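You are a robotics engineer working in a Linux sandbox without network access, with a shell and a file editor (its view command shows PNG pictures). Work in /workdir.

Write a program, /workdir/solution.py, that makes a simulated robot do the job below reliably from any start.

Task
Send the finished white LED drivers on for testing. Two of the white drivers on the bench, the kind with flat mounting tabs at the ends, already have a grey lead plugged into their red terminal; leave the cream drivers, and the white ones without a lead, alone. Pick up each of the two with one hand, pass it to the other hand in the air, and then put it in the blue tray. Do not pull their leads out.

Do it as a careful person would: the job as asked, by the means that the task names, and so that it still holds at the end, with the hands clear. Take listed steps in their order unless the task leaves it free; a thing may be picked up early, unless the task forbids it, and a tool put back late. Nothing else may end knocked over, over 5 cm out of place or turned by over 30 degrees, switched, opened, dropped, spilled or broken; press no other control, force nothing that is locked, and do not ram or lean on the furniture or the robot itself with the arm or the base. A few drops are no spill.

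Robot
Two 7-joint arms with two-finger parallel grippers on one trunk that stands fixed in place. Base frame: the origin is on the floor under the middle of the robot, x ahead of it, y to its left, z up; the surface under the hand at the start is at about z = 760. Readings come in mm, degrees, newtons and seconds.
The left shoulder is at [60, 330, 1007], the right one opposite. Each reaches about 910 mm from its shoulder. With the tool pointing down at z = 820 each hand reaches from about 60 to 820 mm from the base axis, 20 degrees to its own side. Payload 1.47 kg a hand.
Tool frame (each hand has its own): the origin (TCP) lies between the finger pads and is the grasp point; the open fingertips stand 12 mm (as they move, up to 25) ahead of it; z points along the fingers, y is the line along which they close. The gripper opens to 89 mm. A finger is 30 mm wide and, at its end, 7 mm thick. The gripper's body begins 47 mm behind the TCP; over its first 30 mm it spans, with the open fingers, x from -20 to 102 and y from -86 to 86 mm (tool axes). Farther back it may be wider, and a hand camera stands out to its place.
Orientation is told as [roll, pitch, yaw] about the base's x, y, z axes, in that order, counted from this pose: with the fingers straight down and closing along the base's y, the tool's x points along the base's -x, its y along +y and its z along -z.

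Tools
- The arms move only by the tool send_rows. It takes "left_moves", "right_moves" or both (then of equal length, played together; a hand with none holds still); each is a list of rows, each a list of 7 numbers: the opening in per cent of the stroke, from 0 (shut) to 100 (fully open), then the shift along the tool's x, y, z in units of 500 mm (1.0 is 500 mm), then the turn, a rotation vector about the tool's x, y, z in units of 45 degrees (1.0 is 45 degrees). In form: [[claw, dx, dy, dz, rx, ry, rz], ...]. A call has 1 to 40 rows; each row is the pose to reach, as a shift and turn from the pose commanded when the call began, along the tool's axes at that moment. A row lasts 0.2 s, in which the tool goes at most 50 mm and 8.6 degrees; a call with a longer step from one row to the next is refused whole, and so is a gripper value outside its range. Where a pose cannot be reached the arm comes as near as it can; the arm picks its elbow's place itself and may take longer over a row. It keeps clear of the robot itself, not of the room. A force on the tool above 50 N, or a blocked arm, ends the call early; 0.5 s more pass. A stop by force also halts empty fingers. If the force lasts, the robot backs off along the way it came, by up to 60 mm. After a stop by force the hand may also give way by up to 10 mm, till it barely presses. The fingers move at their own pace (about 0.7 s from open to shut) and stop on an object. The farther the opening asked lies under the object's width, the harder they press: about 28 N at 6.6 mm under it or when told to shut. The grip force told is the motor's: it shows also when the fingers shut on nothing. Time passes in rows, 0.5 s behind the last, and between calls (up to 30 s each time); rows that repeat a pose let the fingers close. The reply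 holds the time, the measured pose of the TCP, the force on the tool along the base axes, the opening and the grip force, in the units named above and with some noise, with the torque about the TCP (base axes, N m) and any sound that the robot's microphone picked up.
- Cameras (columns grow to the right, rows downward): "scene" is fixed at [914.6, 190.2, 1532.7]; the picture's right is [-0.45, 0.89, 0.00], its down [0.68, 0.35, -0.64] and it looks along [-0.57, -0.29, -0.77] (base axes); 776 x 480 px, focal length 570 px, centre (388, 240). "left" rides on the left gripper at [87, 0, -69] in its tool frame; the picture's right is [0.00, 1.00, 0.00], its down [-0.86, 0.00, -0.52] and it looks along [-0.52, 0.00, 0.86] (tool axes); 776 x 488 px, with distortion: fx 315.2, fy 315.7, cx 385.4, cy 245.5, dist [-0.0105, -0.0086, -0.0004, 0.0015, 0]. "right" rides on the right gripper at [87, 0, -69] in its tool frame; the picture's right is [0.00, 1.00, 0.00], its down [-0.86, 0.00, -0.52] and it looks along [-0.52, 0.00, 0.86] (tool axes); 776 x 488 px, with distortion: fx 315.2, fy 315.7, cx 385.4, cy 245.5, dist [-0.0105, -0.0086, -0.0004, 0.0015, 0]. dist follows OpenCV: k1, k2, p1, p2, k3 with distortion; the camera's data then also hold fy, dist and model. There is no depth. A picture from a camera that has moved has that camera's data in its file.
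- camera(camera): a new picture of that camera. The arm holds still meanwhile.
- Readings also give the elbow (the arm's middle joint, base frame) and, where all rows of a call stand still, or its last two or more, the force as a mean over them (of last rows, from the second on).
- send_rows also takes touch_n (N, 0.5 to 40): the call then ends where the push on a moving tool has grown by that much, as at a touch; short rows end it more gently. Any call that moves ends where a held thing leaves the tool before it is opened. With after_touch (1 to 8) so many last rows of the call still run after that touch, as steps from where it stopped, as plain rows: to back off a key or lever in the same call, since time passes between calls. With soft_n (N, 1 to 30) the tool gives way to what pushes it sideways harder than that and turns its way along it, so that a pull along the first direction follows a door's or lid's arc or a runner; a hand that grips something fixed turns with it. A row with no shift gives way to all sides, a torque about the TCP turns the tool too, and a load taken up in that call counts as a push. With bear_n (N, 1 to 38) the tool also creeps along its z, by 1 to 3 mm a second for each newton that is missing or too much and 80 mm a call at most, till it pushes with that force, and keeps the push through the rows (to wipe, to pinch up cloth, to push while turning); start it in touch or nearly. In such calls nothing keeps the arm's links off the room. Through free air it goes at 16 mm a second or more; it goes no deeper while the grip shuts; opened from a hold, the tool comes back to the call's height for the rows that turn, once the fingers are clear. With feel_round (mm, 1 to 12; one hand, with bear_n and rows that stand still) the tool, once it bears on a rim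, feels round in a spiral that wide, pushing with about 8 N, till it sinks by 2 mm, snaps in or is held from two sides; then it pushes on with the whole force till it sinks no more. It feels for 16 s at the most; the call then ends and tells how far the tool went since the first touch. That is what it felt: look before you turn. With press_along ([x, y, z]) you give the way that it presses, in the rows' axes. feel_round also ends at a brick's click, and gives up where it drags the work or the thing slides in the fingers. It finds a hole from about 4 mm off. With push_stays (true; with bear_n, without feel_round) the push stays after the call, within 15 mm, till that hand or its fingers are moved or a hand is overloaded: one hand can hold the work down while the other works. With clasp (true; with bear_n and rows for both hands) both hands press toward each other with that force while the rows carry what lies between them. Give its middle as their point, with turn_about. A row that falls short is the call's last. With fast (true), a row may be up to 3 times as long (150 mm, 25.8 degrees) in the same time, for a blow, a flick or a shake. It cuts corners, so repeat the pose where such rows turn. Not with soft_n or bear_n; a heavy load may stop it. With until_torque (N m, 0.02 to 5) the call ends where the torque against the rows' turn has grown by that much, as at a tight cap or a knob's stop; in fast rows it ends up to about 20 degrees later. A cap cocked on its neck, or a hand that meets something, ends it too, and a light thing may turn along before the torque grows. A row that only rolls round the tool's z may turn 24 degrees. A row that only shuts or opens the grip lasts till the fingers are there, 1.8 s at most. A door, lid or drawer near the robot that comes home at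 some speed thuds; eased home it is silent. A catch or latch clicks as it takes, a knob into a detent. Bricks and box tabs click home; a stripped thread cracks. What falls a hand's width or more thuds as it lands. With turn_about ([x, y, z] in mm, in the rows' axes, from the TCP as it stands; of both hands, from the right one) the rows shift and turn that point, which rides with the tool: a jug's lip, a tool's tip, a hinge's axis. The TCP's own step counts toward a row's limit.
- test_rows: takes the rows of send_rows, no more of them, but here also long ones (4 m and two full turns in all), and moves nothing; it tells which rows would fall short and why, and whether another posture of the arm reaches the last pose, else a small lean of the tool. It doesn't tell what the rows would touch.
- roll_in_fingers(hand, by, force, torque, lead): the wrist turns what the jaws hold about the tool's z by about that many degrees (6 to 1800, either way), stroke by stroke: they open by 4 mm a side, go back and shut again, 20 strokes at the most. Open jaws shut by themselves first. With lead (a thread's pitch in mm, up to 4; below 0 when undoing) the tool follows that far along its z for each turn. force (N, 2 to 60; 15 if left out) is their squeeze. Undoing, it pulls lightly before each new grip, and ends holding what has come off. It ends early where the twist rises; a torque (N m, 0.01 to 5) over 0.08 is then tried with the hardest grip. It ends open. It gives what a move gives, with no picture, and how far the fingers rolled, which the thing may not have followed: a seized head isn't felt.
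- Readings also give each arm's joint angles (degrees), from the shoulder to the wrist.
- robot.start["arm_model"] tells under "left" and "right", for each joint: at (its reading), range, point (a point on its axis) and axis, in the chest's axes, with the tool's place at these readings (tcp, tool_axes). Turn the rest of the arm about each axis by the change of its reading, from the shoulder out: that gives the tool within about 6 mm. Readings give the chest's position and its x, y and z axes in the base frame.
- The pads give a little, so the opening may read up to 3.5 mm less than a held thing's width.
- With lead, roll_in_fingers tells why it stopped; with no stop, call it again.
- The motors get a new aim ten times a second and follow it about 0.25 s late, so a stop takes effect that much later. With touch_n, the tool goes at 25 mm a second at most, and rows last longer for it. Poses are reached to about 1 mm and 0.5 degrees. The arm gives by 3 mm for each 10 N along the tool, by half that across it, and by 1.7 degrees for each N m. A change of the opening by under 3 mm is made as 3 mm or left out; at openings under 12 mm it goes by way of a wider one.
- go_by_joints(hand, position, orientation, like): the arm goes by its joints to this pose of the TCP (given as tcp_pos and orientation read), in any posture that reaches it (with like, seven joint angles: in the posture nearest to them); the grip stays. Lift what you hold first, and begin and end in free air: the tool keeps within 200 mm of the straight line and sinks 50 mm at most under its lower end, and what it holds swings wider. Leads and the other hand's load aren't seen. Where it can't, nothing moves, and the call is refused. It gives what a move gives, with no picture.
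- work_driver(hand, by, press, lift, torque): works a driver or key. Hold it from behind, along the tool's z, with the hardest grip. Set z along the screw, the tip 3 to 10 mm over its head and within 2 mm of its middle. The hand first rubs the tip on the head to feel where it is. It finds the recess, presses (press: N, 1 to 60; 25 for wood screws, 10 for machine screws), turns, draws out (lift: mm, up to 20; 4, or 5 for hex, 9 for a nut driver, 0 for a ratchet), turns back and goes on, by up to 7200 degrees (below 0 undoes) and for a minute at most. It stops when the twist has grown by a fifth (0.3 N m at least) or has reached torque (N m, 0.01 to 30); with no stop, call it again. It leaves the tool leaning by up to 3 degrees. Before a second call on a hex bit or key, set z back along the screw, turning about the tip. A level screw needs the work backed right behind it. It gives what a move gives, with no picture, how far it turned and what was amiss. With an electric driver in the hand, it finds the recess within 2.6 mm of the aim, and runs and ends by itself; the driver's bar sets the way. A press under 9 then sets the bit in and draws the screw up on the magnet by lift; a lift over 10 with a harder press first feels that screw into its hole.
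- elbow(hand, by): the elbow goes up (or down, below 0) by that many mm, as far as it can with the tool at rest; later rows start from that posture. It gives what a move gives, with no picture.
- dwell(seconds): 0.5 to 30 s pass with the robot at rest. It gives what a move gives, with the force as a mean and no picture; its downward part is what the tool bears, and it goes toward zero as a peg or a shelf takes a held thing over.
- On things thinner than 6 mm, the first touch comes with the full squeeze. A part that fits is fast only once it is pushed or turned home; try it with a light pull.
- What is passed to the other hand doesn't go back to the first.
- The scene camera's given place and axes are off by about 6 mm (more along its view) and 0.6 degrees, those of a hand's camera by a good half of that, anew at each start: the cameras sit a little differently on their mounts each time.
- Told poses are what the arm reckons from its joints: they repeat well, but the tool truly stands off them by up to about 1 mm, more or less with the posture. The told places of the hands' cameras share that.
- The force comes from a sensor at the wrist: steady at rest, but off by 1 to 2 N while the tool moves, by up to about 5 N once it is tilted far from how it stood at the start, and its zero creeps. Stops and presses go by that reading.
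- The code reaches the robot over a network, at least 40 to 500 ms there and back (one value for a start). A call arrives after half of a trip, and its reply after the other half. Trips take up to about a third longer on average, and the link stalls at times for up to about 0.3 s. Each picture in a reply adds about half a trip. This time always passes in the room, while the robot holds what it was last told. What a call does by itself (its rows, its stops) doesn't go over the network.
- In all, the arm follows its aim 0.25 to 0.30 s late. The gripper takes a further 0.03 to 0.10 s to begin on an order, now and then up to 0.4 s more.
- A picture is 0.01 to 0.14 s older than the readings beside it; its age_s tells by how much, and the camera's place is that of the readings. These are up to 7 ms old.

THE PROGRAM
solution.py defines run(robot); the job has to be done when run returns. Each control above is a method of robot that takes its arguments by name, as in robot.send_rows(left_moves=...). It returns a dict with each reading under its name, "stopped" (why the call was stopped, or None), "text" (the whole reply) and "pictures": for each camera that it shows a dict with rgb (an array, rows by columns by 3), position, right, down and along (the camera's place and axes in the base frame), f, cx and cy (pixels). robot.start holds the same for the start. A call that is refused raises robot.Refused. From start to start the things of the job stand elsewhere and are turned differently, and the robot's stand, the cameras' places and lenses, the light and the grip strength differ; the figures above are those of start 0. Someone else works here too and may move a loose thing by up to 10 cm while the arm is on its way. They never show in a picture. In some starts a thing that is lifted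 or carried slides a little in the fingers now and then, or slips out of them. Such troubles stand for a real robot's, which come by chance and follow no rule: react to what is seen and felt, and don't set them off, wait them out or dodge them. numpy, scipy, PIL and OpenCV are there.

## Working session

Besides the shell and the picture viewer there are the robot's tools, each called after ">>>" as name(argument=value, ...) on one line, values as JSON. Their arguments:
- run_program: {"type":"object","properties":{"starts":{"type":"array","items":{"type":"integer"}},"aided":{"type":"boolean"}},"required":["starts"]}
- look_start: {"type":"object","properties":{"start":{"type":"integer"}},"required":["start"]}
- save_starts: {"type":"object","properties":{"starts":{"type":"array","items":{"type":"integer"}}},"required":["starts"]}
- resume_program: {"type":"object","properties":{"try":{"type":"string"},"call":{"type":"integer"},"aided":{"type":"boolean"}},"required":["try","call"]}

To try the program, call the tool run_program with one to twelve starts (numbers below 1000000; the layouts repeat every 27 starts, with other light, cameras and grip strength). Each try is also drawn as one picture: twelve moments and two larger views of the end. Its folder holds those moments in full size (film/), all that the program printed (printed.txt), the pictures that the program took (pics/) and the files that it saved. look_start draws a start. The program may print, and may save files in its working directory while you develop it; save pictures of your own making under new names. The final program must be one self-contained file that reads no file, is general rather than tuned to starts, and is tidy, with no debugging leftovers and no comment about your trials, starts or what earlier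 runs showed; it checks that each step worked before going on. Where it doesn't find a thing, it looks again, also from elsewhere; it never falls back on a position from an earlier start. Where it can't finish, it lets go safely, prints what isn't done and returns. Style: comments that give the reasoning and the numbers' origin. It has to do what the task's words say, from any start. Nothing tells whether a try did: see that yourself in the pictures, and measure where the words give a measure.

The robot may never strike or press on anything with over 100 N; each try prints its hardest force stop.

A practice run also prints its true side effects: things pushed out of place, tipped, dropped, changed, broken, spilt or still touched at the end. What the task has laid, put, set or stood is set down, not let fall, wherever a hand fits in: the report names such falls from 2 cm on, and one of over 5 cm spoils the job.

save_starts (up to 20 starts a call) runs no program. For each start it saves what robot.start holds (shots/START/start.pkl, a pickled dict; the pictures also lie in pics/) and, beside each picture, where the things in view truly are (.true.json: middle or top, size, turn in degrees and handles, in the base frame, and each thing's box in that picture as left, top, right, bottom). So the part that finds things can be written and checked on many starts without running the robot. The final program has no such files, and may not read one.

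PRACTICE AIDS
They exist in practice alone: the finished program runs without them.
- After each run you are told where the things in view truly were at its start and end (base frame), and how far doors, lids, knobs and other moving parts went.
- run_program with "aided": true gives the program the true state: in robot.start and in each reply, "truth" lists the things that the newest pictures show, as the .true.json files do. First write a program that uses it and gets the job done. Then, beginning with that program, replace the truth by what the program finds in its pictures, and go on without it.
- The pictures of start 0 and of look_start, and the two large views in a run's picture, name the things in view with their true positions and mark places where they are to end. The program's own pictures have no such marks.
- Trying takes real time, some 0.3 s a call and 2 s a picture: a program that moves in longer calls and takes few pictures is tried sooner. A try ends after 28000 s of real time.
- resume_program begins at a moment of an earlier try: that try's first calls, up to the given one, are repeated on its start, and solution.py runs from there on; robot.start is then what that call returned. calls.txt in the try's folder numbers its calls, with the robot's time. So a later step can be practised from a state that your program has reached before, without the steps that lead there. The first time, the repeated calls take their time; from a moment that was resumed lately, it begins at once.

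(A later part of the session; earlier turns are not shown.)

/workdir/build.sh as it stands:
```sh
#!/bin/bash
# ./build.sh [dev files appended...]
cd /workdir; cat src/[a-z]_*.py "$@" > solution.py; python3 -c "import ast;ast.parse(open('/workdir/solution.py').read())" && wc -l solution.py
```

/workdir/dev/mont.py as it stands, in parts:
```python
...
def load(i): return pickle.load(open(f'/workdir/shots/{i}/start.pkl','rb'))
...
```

>>> run_program(starts=[3,10,17,24])

```text
start 3: the program ran to its end; ended at 286 s after 144 calls; force stops 0; side effects: none; picture: runs/045_start3/film.png
truly, at the start (base frame, mm): wired flanged led driver middle [455.0, 127.0, 770.0], turned -137.0 degrees; tray wired top [497.0, -221.0, 763.0], turned -112.0 degrees; wired flanged led driver middle [532.0, 222.0, 770.0], turned 147.0 degrees; terminal release button middle [443.0, 153.0, 775.0], slid to -0.0 (shut 0.0, open 2.0); output lead middle [452.0, 166.0, 772.0], turned -137.0 degrees; lead cable middle [472.0, 195.0, 772.0], turned to 1.6 degrees (shut 0.0, open 75.0); lead plug middle [462.0, 86.0, 769.0], turned to -1.4 degrees (shut 0.0, open 75.0); lead plug middle [492.0, 144.0, 764.0], turned to -0.9 degrees (shut 0.0, open 75.0); lead cable middle [511.0, 105.0, 767.0], turned to -1.2 degrees (shut 0.0, open 75.0); lead cable middle [448.0, 74.0, 762.0], turned to -0.6 degrees (shut 0.0, open 75.0); lead plug middle [453.0, 64.0, 766.0], turned to -0.2 degrees (shut 0.0, open 75.0); lead cable middle [499.0, 90.0, 765.0], turned to -0.2 degrees (shut 0.0, open 75.0); output lead middle [486.0, 88.0, 762.0], turned -68.0 degrees; flanged led driver middle [555.0, 302.0, 833.0], turned 27.0 degrees; lead plug middle [482.0, 55.0, 768.0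], turned to -0.5 degrees (shut 0.0, open 75.0); lead cable middle [523.0, 88.0, 768.0], turned to -1.0 degrees (shut 0.0, open 75.0)
truly, at the end (base frame, mm): wired flanged led driver middle [506.0, -185.0, 774.0], turned 67.0 degrees; tray wired top [493.0, -233.0, 763.0], turned -108.0 degrees; wired flanged led driver middle [493.0, -280.0, 774.0], turned -107.0 degrees; flanged led driver middle [584.0, 335.0, 874.0], turned 30.0 degrees; terminal screwdriver middle [419.0, 489.0, 768.0], turned 60.0 degrees; flanged led driver middle [583.0, 337.0, 853.0], turned 30.0 degrees; flanged led driver middle [555.0, 302.0, 833.0], turned 27.0 degrees; flanged led driver middle [583.0, 336.0, 833.0], turned 30.0 degrees; flanged led driver middle [620.0, 350.0, 874.0], turned 30.0 degrees; flanged led driver middle [553.0, 305.0, 812.0], turned 28.0 degrees; led driver middle [516.0, 433.0, 770.0], turned -157.0 degrees; lead plug middle [418.0, -267.0, 771.0], turned to -1.7 degrees (shut 0.0, open 75.0); flanged led driver middle [618.0, 353.0, 853.0], turned 29.0 degrees; flanged led driver middle [582.0, 338.0, 812.0], turned 31.0 degrees; flanged led driver middle [554.0, 303.0, 791.0], turned 28.0 degrees; flanged led driver middle [616.0, 356.0, 833.0], turned 29.0 degrees
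truly, parts that move: terminal release button slides from 0 (shut) to 2 (open) mm: -0 at the start, -0 to -0 on the way, -0 at the end; lead cable turns from 0 (shut) to 75 (open) degrees: 1.6 at the start, 1.5 to 1.6 on the way, 1.5 at the end; lead plug turns from 0 (shut) to 75 (open) degrees: -1.4 at the start, -1.4 to -1.4 on the way, -1.4 at the end; lead plug turns from 0 (shut) to 75 (open) degrees: -0.9 at the start, -0.9 to -0.9 on the way, -0.9 at the end; lead cable turns from 0 (shut) to 75 (open) degrees: -1.2 at the start, -1.2 to -1.2 on the way, -1.2 at the end; lead cable turns from 0 (shut) to 75 (open) degrees: -0.6 at the start, -0.6 to -0.6 on the way, -0.6 at the end; lead plug turns from 0 (shut) to 75 (open) degrees: -0.2 at the start, -0.2 to -0.2 on the way, -0.2 at the end; lead cable turns from 0 (shut) to 75 (open) degrees: -0.2 at the start, -0.3 to -0.2 on the way, -0.3 at the end
Setback: the driver slipped out of the right hand.
Setback: the driver slipped out of the right hand.
Both drivers lie in the tray.

start 10: the program ran to its end; ended at 516 s after 180 calls; force stops 0; side effects: wired flanged was dropped, not set down; picture: runs/045_start10/film.png
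truly, at the start (base frame, mm): wired flanged led driver middle [455.0, 127.0, 770.0], turned -137.0 degrees; tray wired top [426.0, -195.0, 763.0], turned -96.0 degrees; wired flanged led driver middle [532.0, 222.0, 770.0], turned 147.0 degrees; TO TEST tray middle [426.0, -195.0, 780.0], turned -96.0 degrees; terminal release button middle [443.0, 153.0, 775.0], slid to -0.0 (shut 0.0, open 2.0); output lead middle [452.0, 166.0, 772.0], turned -137.0 degrees; lead plug middle [546.0, -10.0, 765.0], turned to -0.8 degrees (shut 0.0, open 75.0); flanged led driver middle [555.0, 302.0, 833.0], turned 27.0 degrees; lead cable middle [472.0, 195.0, 772.0], turned to 1.6 degrees (shut 0.0, open 75.0); flanged led driver middle [584.0, 335.0, 874.0], turned 30.0 degrees; lead plug middle [492.0, 144.0, 764.0], turned to -0.9 degrees (shut 0.0, open 75.0); lead plug middle [462.0, 86.0, 769.0], turned to -1.4 degrees (shut 0.0, open 75.0); flanged led driver middle [583.0, 337.0, 853.0], turned 30.0 degrees; lead cable middle [511.0, 105.0, 767.0], turned to -1.2 degrees (shut 0.0, open 75.0); flanged led driver middle [553.0, 305.0, 812.0], turned 28.0 degrees; lead plug middle [401.0, 51.0, 764.0], turned to -0.7 degrees (shut 0.0, open 75.0)
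truly, at the end (base frame, mm): wired flanged led driver middle [427.0, -245.0, 774.0], turned -95.0 degrees; tray wired top [426.0, -200.0, 763.0], turned -95.0 degrees; wired flanged led driver middle [179.0, 26.0, 64.0], turned 42.0 degrees; flanged led driver middle [584.0, 335.0, 874.0], turned 30.0 degrees; terminal screwdriver middle [419.0, 489.0, 768.0], turned 60.0 degrees; flanged led driver middle [583.0, 337.0, 853.0], turned 30.0 degrees; flanged led driver middle [555.0, 302.0, 833.0], turned 27.0 degrees; flanged led driver middle [583.0, 336.0, 833.0], turned 30.0 degrees; terminal release button middle [514.0, 458.0, 779.0], slid to -0.0 (shut 0.0, open 2.0); flanged led driver middle [620.0, 350.0, 874.0], turned 30.0 degrees; flanged led driver middle [553.0, 305.0, 812.0], turned 28.0 degrees; led driver middle [516.0, 433.0, 770.0], turned -157.0 degrees; flanged led driver middle [618.0, 353.0, 853.0], turned 29.0 degrees; flanged led driver middle [582.0, 338.0, 812.0], turned 31.0 degrees; flanged led driver middle [554.0, 303.0, 791.0], turned 28.0 degrees; flanged led driver middle [616.0, 356.0, 833.0], turned 29.0 degrees
truly, parts that move: terminal release button slides from 0 (shut) to 2 (open) mm: -0 at the start, -0 to -0 on the way, -0 at the end; lead plug turns from 0 (shut) to 75 (open) degrees: -0.8 at the start, -0.8 to -0.8 on the way, -0.8 at the end; lead cable turns from 0 (shut) to 75 (open) degrees: 1.6 at the start, 1.6 to 1.6 on the way, 1.6 at the end; lead plug turns from 0 (shut) to 75 (open) degrees: -0.9 at the start, -0.9 to -0.9 on the way, -0.9 at the end; lead plug turns from 0 (shut) to 75 (open) degrees: -1.4 at the start, -1.4 to -1.4 on the way, -1.4 at the end; lead cable turns from 0 (shut) to 75 (open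) degrees: -1.2 at the start, -1.2 to -1.2 on the way, -1.2 at the end; lead plug turns from 0 (shut) to 75 (open) degrees: -0.7 at the start, -0.7 to -0.6 on the way, -0.6 at the end; lead cable turns from 0 (shut) to 75 (open) degrees: 1.6 at the start, -3.6 to 3.4 on the way, -3.6 at the end
Setback: the driver slipped out of the left hand.
Setback: the driver slipped out of the right hand.
Setback: the driver slipped out of the right hand.
Setback: it was lost and could not be found again.
Not done: 1 of the two drivers not set down in the tray.

start 17: the program ran to its end; ended at 305 s after 136 calls; force stops 0; side effects: none; picture: runs/045_start17/film.png
truly, at the start (base frame, mm): wired flanged led driver middle [505.0, 127.0, 770.0], turned -137.0 degrees; tray wired top [527.0, -304.0, 763.0], turned 90.0 degrees; wired flanged led driver middle [582.0, 222.0, 770.0], turned 147.0 degrees; terminal release button middle [493.0, 153.0, 775.0], slid to -0.0 (shut 0.0, open 2.0); output lead middle [502.0, 166.0, 772.0], turned -137.0 degrees; lead cable middle [522.0, 195.0, 772.0], turned to 1.6 degrees (shut 0.0, open 75.0); lead plug middle [512.0, 86.0, 769.0], turned to -1.4 degrees (shut 0.0, open 75.0); lead plug middle [542.0, 144.0, 764.0], turned to -0.9 degrees (shut 0.0, open 75.0); flanged led driver middle [605.0, 302.0, 833.0], turned 27.0 degrees; lead cable middle [498.0, 74.0, 762.0], turned to -0.6 degrees (shut 0.0, open 75.0); lead plug middle [451.0, 51.0, 764.0], turned to -0.7 degrees (shut 0.0, open 75.0); lead plug middle [551.0, 238.0, 766.0], turned to 0.4 degrees (shut 0.0, open 75.0); lead plug middle [503.0, 64.0, 766.0], turned to -0.2 degrees (shut 0.0, open 75.0); output lead middle [536.0, 88.0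, 762.0], turned -68.0 degrees; flanged led driver middle [634.0, 335.0, 874.0], turned 30.0 degrees; lead cable middle [561.0, 105.0, 767.0], turned to -1.2 degrees (shut 0.0, open 75.0)
truly, at the end (base frame, mm): wired flanged led driver middle [532.0, -350.0, 774.0], turned -89.0 degrees; tray wired top [527.0, -305.0, 763.0], turned 90.0 degrees; wired flanged led driver middle [514.0, -261.0, 774.0], turned 90.0 degrees; lead plug middle [481.0, -372.0, 772.0], turned to -1.8 degrees (shut 0.0, open 75.0); terminal screwdriver middle [469.0, 489.0, 768.0], turned 60.0 degrees; lead cable middle [483.0, -319.0, 774.0], turned to -4.1 degrees (shut 0.0, open 75.0); output lead middle [483.0, -285.0, 775.0], turned 90.0 degrees; flanged led driver middle [634.0, 335.0, 874.0], turned 30.0 degrees; terminal release button middle [487.0, -270.0, 770.0], slid to -0.0 (shut 0.0, open 2.0); TO TEST tray middle [527.0, -305.0, 780.0], turned 90.0 degrees; flanged led driver middle [633.0, 337.0, 853.0], turned 30.0 degrees; flanged led driver middle [605.0, 302.0, 833.0], turned 27.0 degrees; led driver middle [566.0, 433.0, 770.0], turned -157.0 degrees; output lead middle [561.0, -324.0, 773.0], turned -89.0 degrees; flanged led driver middle [603.0, 305.0, 812.0], turned 28.0 degrees; flanged led driver middle [633.0, 336.0, 833.0], turned 30.0 degrees
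truly, parts that move: terminal release button slides from 0 (shut) to 2 (open) mm: -0 at the start, -0 to -0 on the way, -0 at the end; lead cable turns from 0 (shut) to 75 (open) degrees: 1.6 at the start, 1.5 to 1.6 on the way, 1.5 at the end; lead plug turns from 0 (shut) to 75 (open) degrees: -1.4 at the start, -1.4 to -1.4 on the way, -1.4 at the end; lead plug turns from 0 (shut) to 75 (open) degrees: -0.9 at the start, -0.9 to 0.1 on the way, 0.1 at the end; lead cable turns from 0 (shut) to 75 (open) degrees: -0.6 at the start, -0.6 to -0.6 on the way, -0.6 at the end; lead plug turns from 0 (shut) to 75 (open) degrees: -0.7 at the start, -0.7 to -0.7 on the way, -0.7 at the end; lead plug turns from 0 (shut) to 75 (open) degrees: 0.4 at the start, 0.4 to 0.4 on the way, 0.4 at the end; lead plug turns from 0 (shut) to 75 (open) degrees: -0.2 at the start, -0.2 to -0.2 on the way, -0.2 at the end
Setback: the driver slipped out of the right hand.
Setback: the driver slipped out of the right hand.
Both drivers lie in the tray.

start 24: the program ran to its end; ended at 351 s after 160 calls; force stops 0; side effects: lead was pushed out of place; picture: runs/045_start24/film.png
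truly, at the start (base frame, mm): wired flanged led driver middle [505.0, 177.0, 770.0], turned -137.0 degrees; tray wired top [498.0, -64.0, 763.0], turned -103.0 degrees; wired flanged led driver middle [582.0, 272.0, 770.0], turned 147.0 degrees; TO TEST tray middle [498.0, -64.0, 780.0], turned -103.0 degrees; flanged led driver middle [634.0, 385.0, 874.0], turned 30.0 degrees; flanged led driver middle [605.0, 352.0, 833.0], turned 27.0 degrees; terminal release button middle [493.0, 203.0, 775.0], slid to -0.0 (shut 0.0, open 2.0); output lead middle [502.0, 216.0, 772.0], turned -137.0 degrees; lead cable middle [522.0, 245.0, 772.0], turned to 1.6 degrees (shut 0.0, open 75.0); flanged led driver middle [633.0, 387.0, 853.0], turned 30.0 degrees; lead plug middle [596.0, 40.0, 765.0], turned to -0.8 degrees (shut 0.0, open 75.0); lead plug middle [451.0, 101.0, 764.0], turned to -0.7 degrees (shut 0.0, open 75.0); flanged led driver middle [603.0, 355.0, 812.0], turned 28.0 degrees; lead plug middle [551.0, 288.0, 766.0], turned to 0.4 degrees (shut 0.0, open 75.0); lead plug middle [542.0, 194.0, 764.0], turned to -0.9 degrees (shut 0.0, open 75.0); lead plug middle [512.0, 136.0, 769.0], turned to -1.4 degrees (shut 0.0, open 75.0)
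truly, at the end (base frame, mm): wired flanged led driver middle [521.0, -23.0, 774.0], turned 79.0 degrees; tray wired top [499.0, -70.0, 763.0], turned -102.0 degrees; wired flanged led driver middle [503.0, -116.0, 775.0], turned -102.0 degrees; flanged led driver middle [593.0, 378.0, 833.0], turned 30.0 degrees; terminal screwdriver middle [469.0, 539.0, 768.0], turned 60.0 degrees; flanged led driver middle [634.0, 385.0, 874.0], turned 30.0 degrees; flanged led driver middle [599.0, 371.0, 813.0], turned 32.0 degrees; flanged led driver middle [633.0, 387.0, 853.0], turned 30.0 degrees; flanged led driver middle [633.0, 386.0, 833.0], turned 30.0 degrees; flanged led driver middle [604.0, 362.0, 792.0], turned 34.0 degrees; led driver middle [566.0, 483.0, 770.0], turned -157.0 degrees; terminal release button middle [564.0, 508.0, 779.0], slid to -0.0 (shut 0.0, open 2.0); flanged led driver middle [670.0, 400.0, 874.0], turned 30.0 degrees; flanged led driver middle [632.0, 388.0, 812.0], turned 31.0 degrees; flanged led driver middle [668.0, 403.0, 853.0], turned 29.0 degrees; flanged led driver middle [633.0, 386.0, 791.0], turned 30.0 degrees
truly, parts that move: terminal release button slides from 0 (shut) to 2 (open) mm: -0 at the start, -0 to -0 on the way, -0 at the end; lead cable turns from 0 (shut) to 75 (open) degrees: 1.6 at the start, -2.9 to 3.6 on the way, 3.3 at the end; lead plug turns from 0 (shut) to 75 (open) degrees: -0.8 at the start, -0.8 to -0.8 on the way, -0.8 at the end; lead plug turns from 0 (shut) to 75 (open) degrees: -0.7 at the start, -0.7 to -0.7 on the way, -0.7 at the end; lead plug turns from 0 (shut) to 75 (open) degrees: 0.4 at the start, 0.4 to 0.4 on the way, 0.4 at the end; lead plug turns from 0 (shut) to 75 (open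) degrees: -0.9 at the start, -0.9 to 0.1 on the way, 0.1 at the end; lead plug turns from 0 (shut) to 75 (open) degrees: -1.4 at the start, -1.4 to -1.4 on the way, -1.4 at the end; lead cable turns from 0 (shut) to 75 (open) degrees: 1.6 at the start, 1.5 to 1.6 on the way, 1.5 at the end
Setback: the driver slipped out of the right hand.
Setback: the driver slipped out of the right hand.
Both drivers lie in the tray.
```

```bash
cd /workdir && python3 dev/ev.py 045_start24; python3 dev/ev.py 045_start10 | tail -5 | cut -c1-400
```

```text
08_l:Lt4m9l2e- 09_l:Lt4m86l21e- #19touch 10_l:Lt4m9l2e- #23slide #24touch #25slide 11_l:Lt4m91l19e- 12_l:Lt4m86l21e- #34gripw35.7 #41hand_over #42hand_over 
#47 SABOTAGE taker [533.8, 12.7, 981.0] 
#47 driver slipped out of the right hand. 23_r:Lt4m89l24e- 24_r:Lt2m85l05e- #75touch 25_r:Lt2m85l24e- #79slide #80touch #81slide 26_r:Lt4m9l23e- 26_r:Lt4m9l23e- 26_r:Lt4m9l23e- 26_r:Lt4m9l23e- 26_r:Lt4m9l23e- 27_r:Lt3m88l19e- #89touch #90gripw35.9 #98set_down 30_r:Lt12m74l53e- 30_r:Lt9m8l51e- 30_r:Lt11m75l53e- 30_r:Lt18m61l08e- 31_l:Lt14m64l07e- 31_l:Lt2m9l21e- 31_l:Lt2m89l21e- 31_l:Lt2m9l21e- 31_l:Lt2m89l21e- 31_l:Lt2m89l21e- 32_l:Lt5m8l26e- #112gripw35.7 #119hand_over #120hand_over 
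#124 SABOTAGE taker [565.4, -127.5, 950.1] 
#124 driver slipped out of the right hand. 37_r:Pt23m79l08e- 37_r:Pt24m79l08e- 37_r:Pt25m78l08e- 37_r:Pt25m78l08e- 37_r:Pt24m78l08e- 38_r:Pt24m79l1e- 38_r:Pt24m79l1e- 38_r:Pt23m8l1e- 38_r:Pt23m8l1e- 38_r:Pt18m59l1e- 38_r:Pt24m79l1e- #139touch #141gripw36.8 #150set_down 41_r:Lt18m6l36e- 41_r:Lt8m76l32e- 41_r:Lt10m72l35e- 41_r:Lt20m62l33e- 41_r:Lt18m61l32e- 41_r:Pt3m9l32e- 
#156 Both drivers lie in the tray.
#67 driver slipped out of the right hand. 22_r:Pt1m91l16e- #80slide #81touch #82slide 23_r:Pt1m91l15e- 24_r:Pt1m87l16e- #90gripw36.4 #98set_down 27_r:Pt1m92l38e- 28_l:Lt3m92l12e- 29_l:Lt1m85l19e- #113gripw35.6 #120hand_over #121hand_over 
#126 SABOTAGE taker [475.3, -31.1, 979.8] 
#126 driver slipped out of the right hand. 
#171 Setback: it was lost and could not be found again. 
#176 Not done: 1 of the two drivers not set down in the tray.
```

View /workdir/runs/045_start24/film.png

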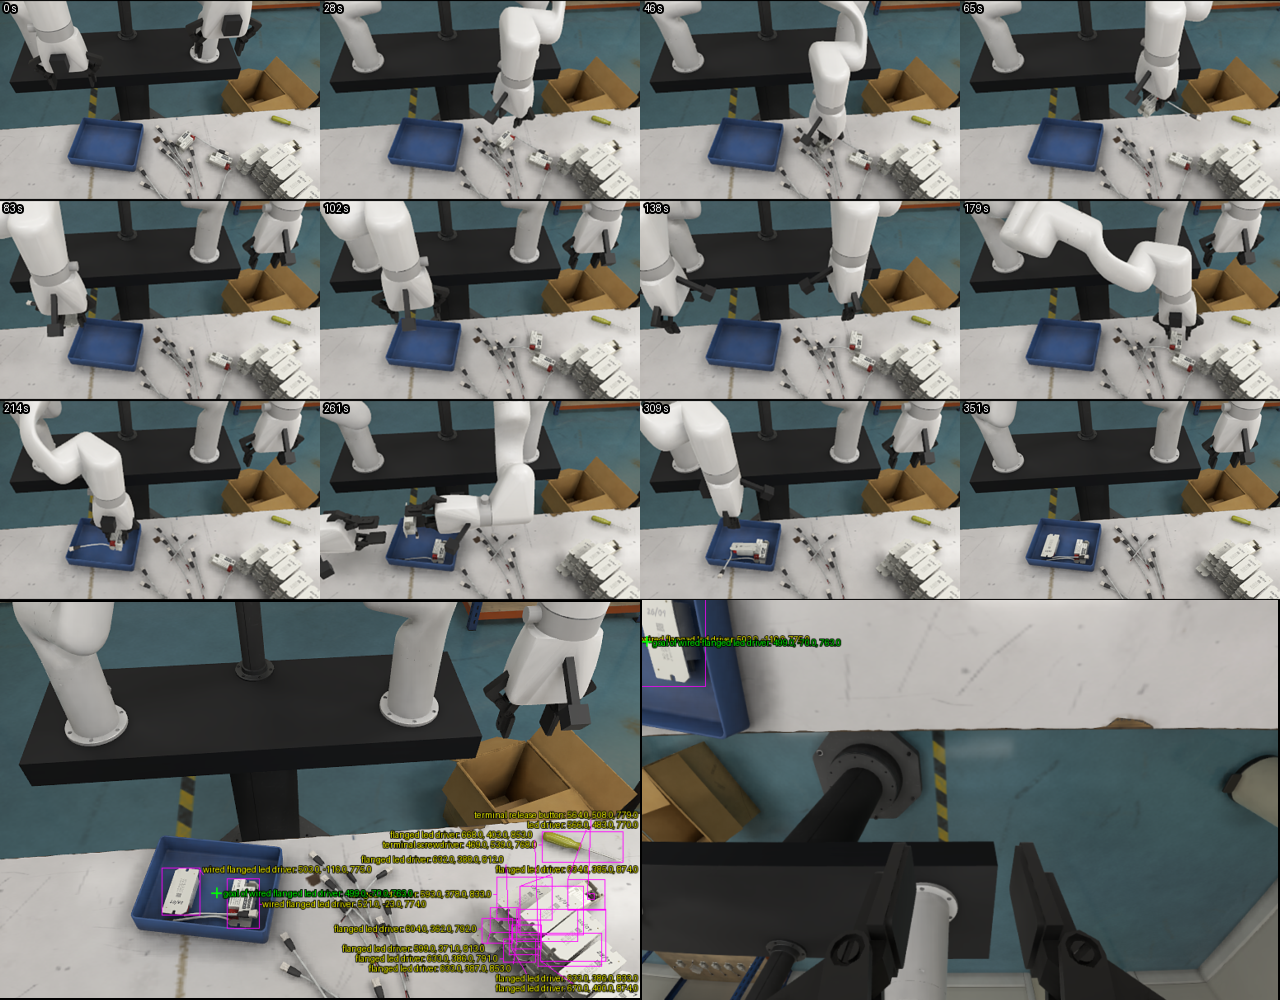

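```bash
cd /workdir && awk '/^#6[6-9] |^#[78][0-9] |^#9[01] /' runs/045_start24/log.txt | sed 's/ J\[.*\]//' | cut -c1-110; grep -A1 "pic 2[3-7]_r" runs/045_start24/log.txt | grep seen | cut -c1-90; python3 - <<'E'
import pickle,numpy as np,cv2
ims=[]
for n in ('23_r','25_r','26_r','27_r'):
    d=pickle.load(open(f'/workdir/runs/045_start24/{n}.pkl','rb')); im=np.asarray(d['pictures']['right']['rgb'],np.uint8)[...,::-1].copy()
    cv2.putText(im,n,(10,30),0,1,(0,0,255),2); ims.append(cv2.resize(im,(620,390)))
cv2.imwrite('/workdir/dev/t.jpg',np.vstack([np.hstack(ims[:2]),np.hstack(ims[2:])]))
E
```

```text
#66 pic 22_r find_again>sweeps>survey
#67 t=159.2 send pick>park l[398.6,400.7,999.4][0,0,-180] w88.8 F[0,0,0] 
#68 t=162.3 send pick>hover r[489.9,8.2,964.8][-0,-0,-101] w44.3 F[-0,0,-0] 
#69 t=165.3 send pick>hover r[461.8,199.4,951.1][-0,0,-19] w44.3 F[-0,0,-1] 
#70 t=170.3 send pick>hover r[515.6,268,895.7][12,-4,-20] w44.3 F[1,0,-1] 
#71 pic 23_r pick>hover>look_again
#72 t=174.1 send pick>take r[515.7,271.1,832][11,-4,-19] w44.3 F[0,0,-0] 
#73 pic 24_r pick>take
#74 t=176.0 send pick>take r[518.1,270.3,814.6][10,-4,-18] w44.3 F[0,0,-0] 
#75 t=178.1 send pick>take r[517.7,270.6,789.2][10,-4,-18] w44.3 F[0,0,0] ose now lies on the row's line, as f
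#76 t=179.3 send pick>take r[517.4,269.8,832.1][11,-4,-19] w44.3 F[0,0,-0] 
#77 t=182.7 send pick>hover r[518.2,270.2,895.2][12,-4,-19] w44.3 F[0,-0,-0] 
#78 pic 25_r pick>hover>look_again
#79 t=186.6 send pick>slide r[514.1,271.7,830.2][10,-4,-19] w13.2 F[0,-0,-0] 
#80 t=188.5 send pick>slide r[514.3,271.7,809.4][10,-4,-19] w13.2 F[0,0,0] ose now lies on the row's line, as 
#81 t=191.8 send pick>slide r[478.6,252.9,804.6][11,-4,-19] w14.1 F[2,1,5] 
#82 t=192.9 send pick>slide r[473.8,248.1,823.6][11,-4,-19] w13.2 F[0,0,0] 
#83 t=193.9 send pick>slide r[475.7,248.3,829.8][11,-3,-19] w13.2 F[0,-0,-0] 
#84 t=197.4 send pick>hover r[477.9,250.6,894.7][5,-2,-18] w44.3 F[0,0,-0] 
#85 pic 26_r pick>hover>look_again
#86 t=202.0 send pick>take r[482.1,260,833][4,-2,-14] w44.3 F[0,0,-0] 
#87 pic 27_r pick>take
#88 t=204.0 send pick>take r[483,260.4,814.8][4,-1,-14] w44.3 F[-0,-0,-0] 
#89 t=206.2 send pick>take r[482.4,259.4,785.9][4,-1,-13] w44.3 F[-0,0,0] ose now lies on the row's line, as f
#90 t=207.6 send pick>take>grip r[482.7,259.5,787.3][4,-1,-13] w35.9 F[0,0,2] 
#91 t=209.5 send pick>rise r[481.8,258.2,948.6][9,-4,-14] w35.9 F[0,0,-1] 
     seen LABEL [515.5, 274.0, 772.3] hd -18 tilt 4 m 0.89 lead 0.24 err None
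     seen LABEL [517.1, 273.8, 770.5] hd -18 tilt 2 m 0.85 lead 0.05 err None
     seen LABEL [516.1, 273.8, 770.8] hd -18 tilt 2 m 0.85 lead 0.24 err None
     seen LABEL [480.0, 261.8, 772.1] hd -14 tilt 4 m 0.9 lead 0.23 err None
     seen LABEL [480.7, 262.1, 770.5] hd -14 tilt 3 m 0.88 lead 0.19 err None
```

View /workdir/dev/t.jpg

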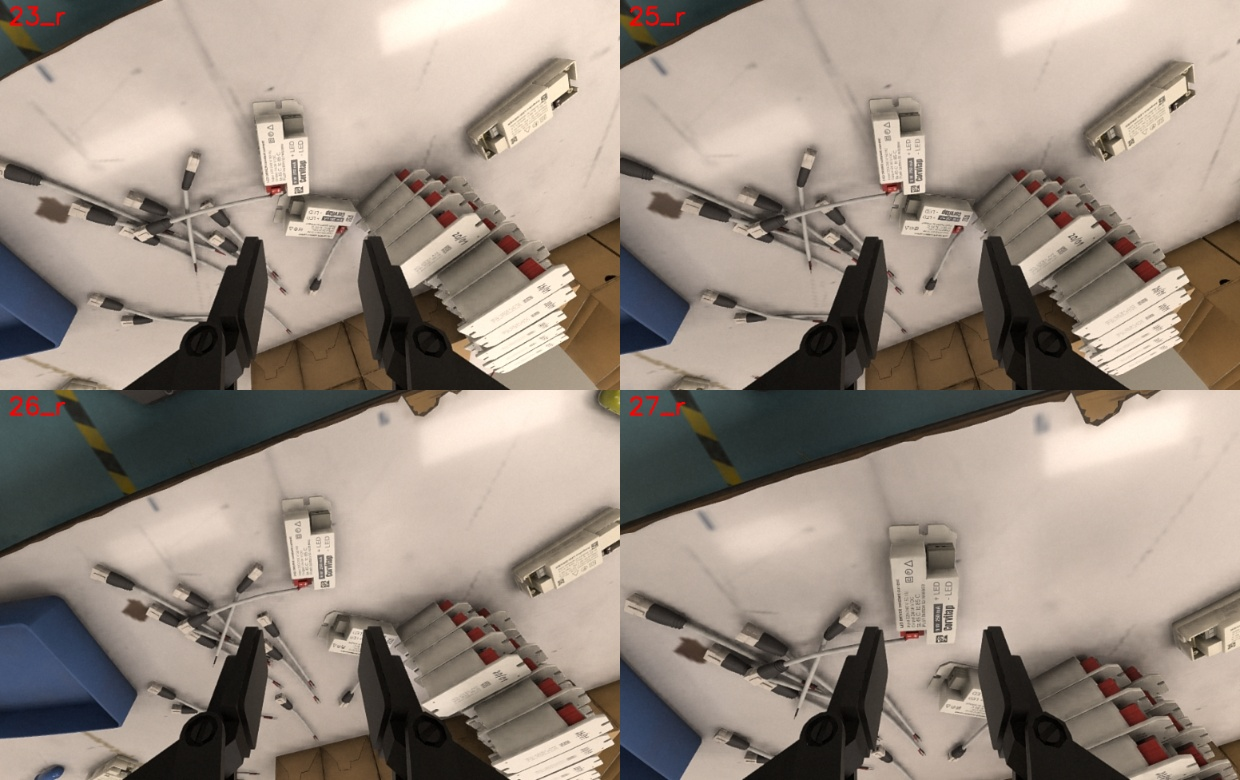

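```bash
cd /workdir && ./build.sh && cp solution.py dev/final_v4.py && cp -r src dev/src_v8 && awk 'length>120' solution.py | wc -l; grep -n -i "dev only\|pickle\|open(\|truth\|trial\|start [0-9]\|practice\|spy\|sabot" solution.py; python3 -m pyflakes solution.py 2>&1 | head; md5sum solution.py
```

```text
1316 solution.py
0
python3.13: No module named pyflakes
f3cae6188ca433e6e62a40d112ef483e  solution.py
```

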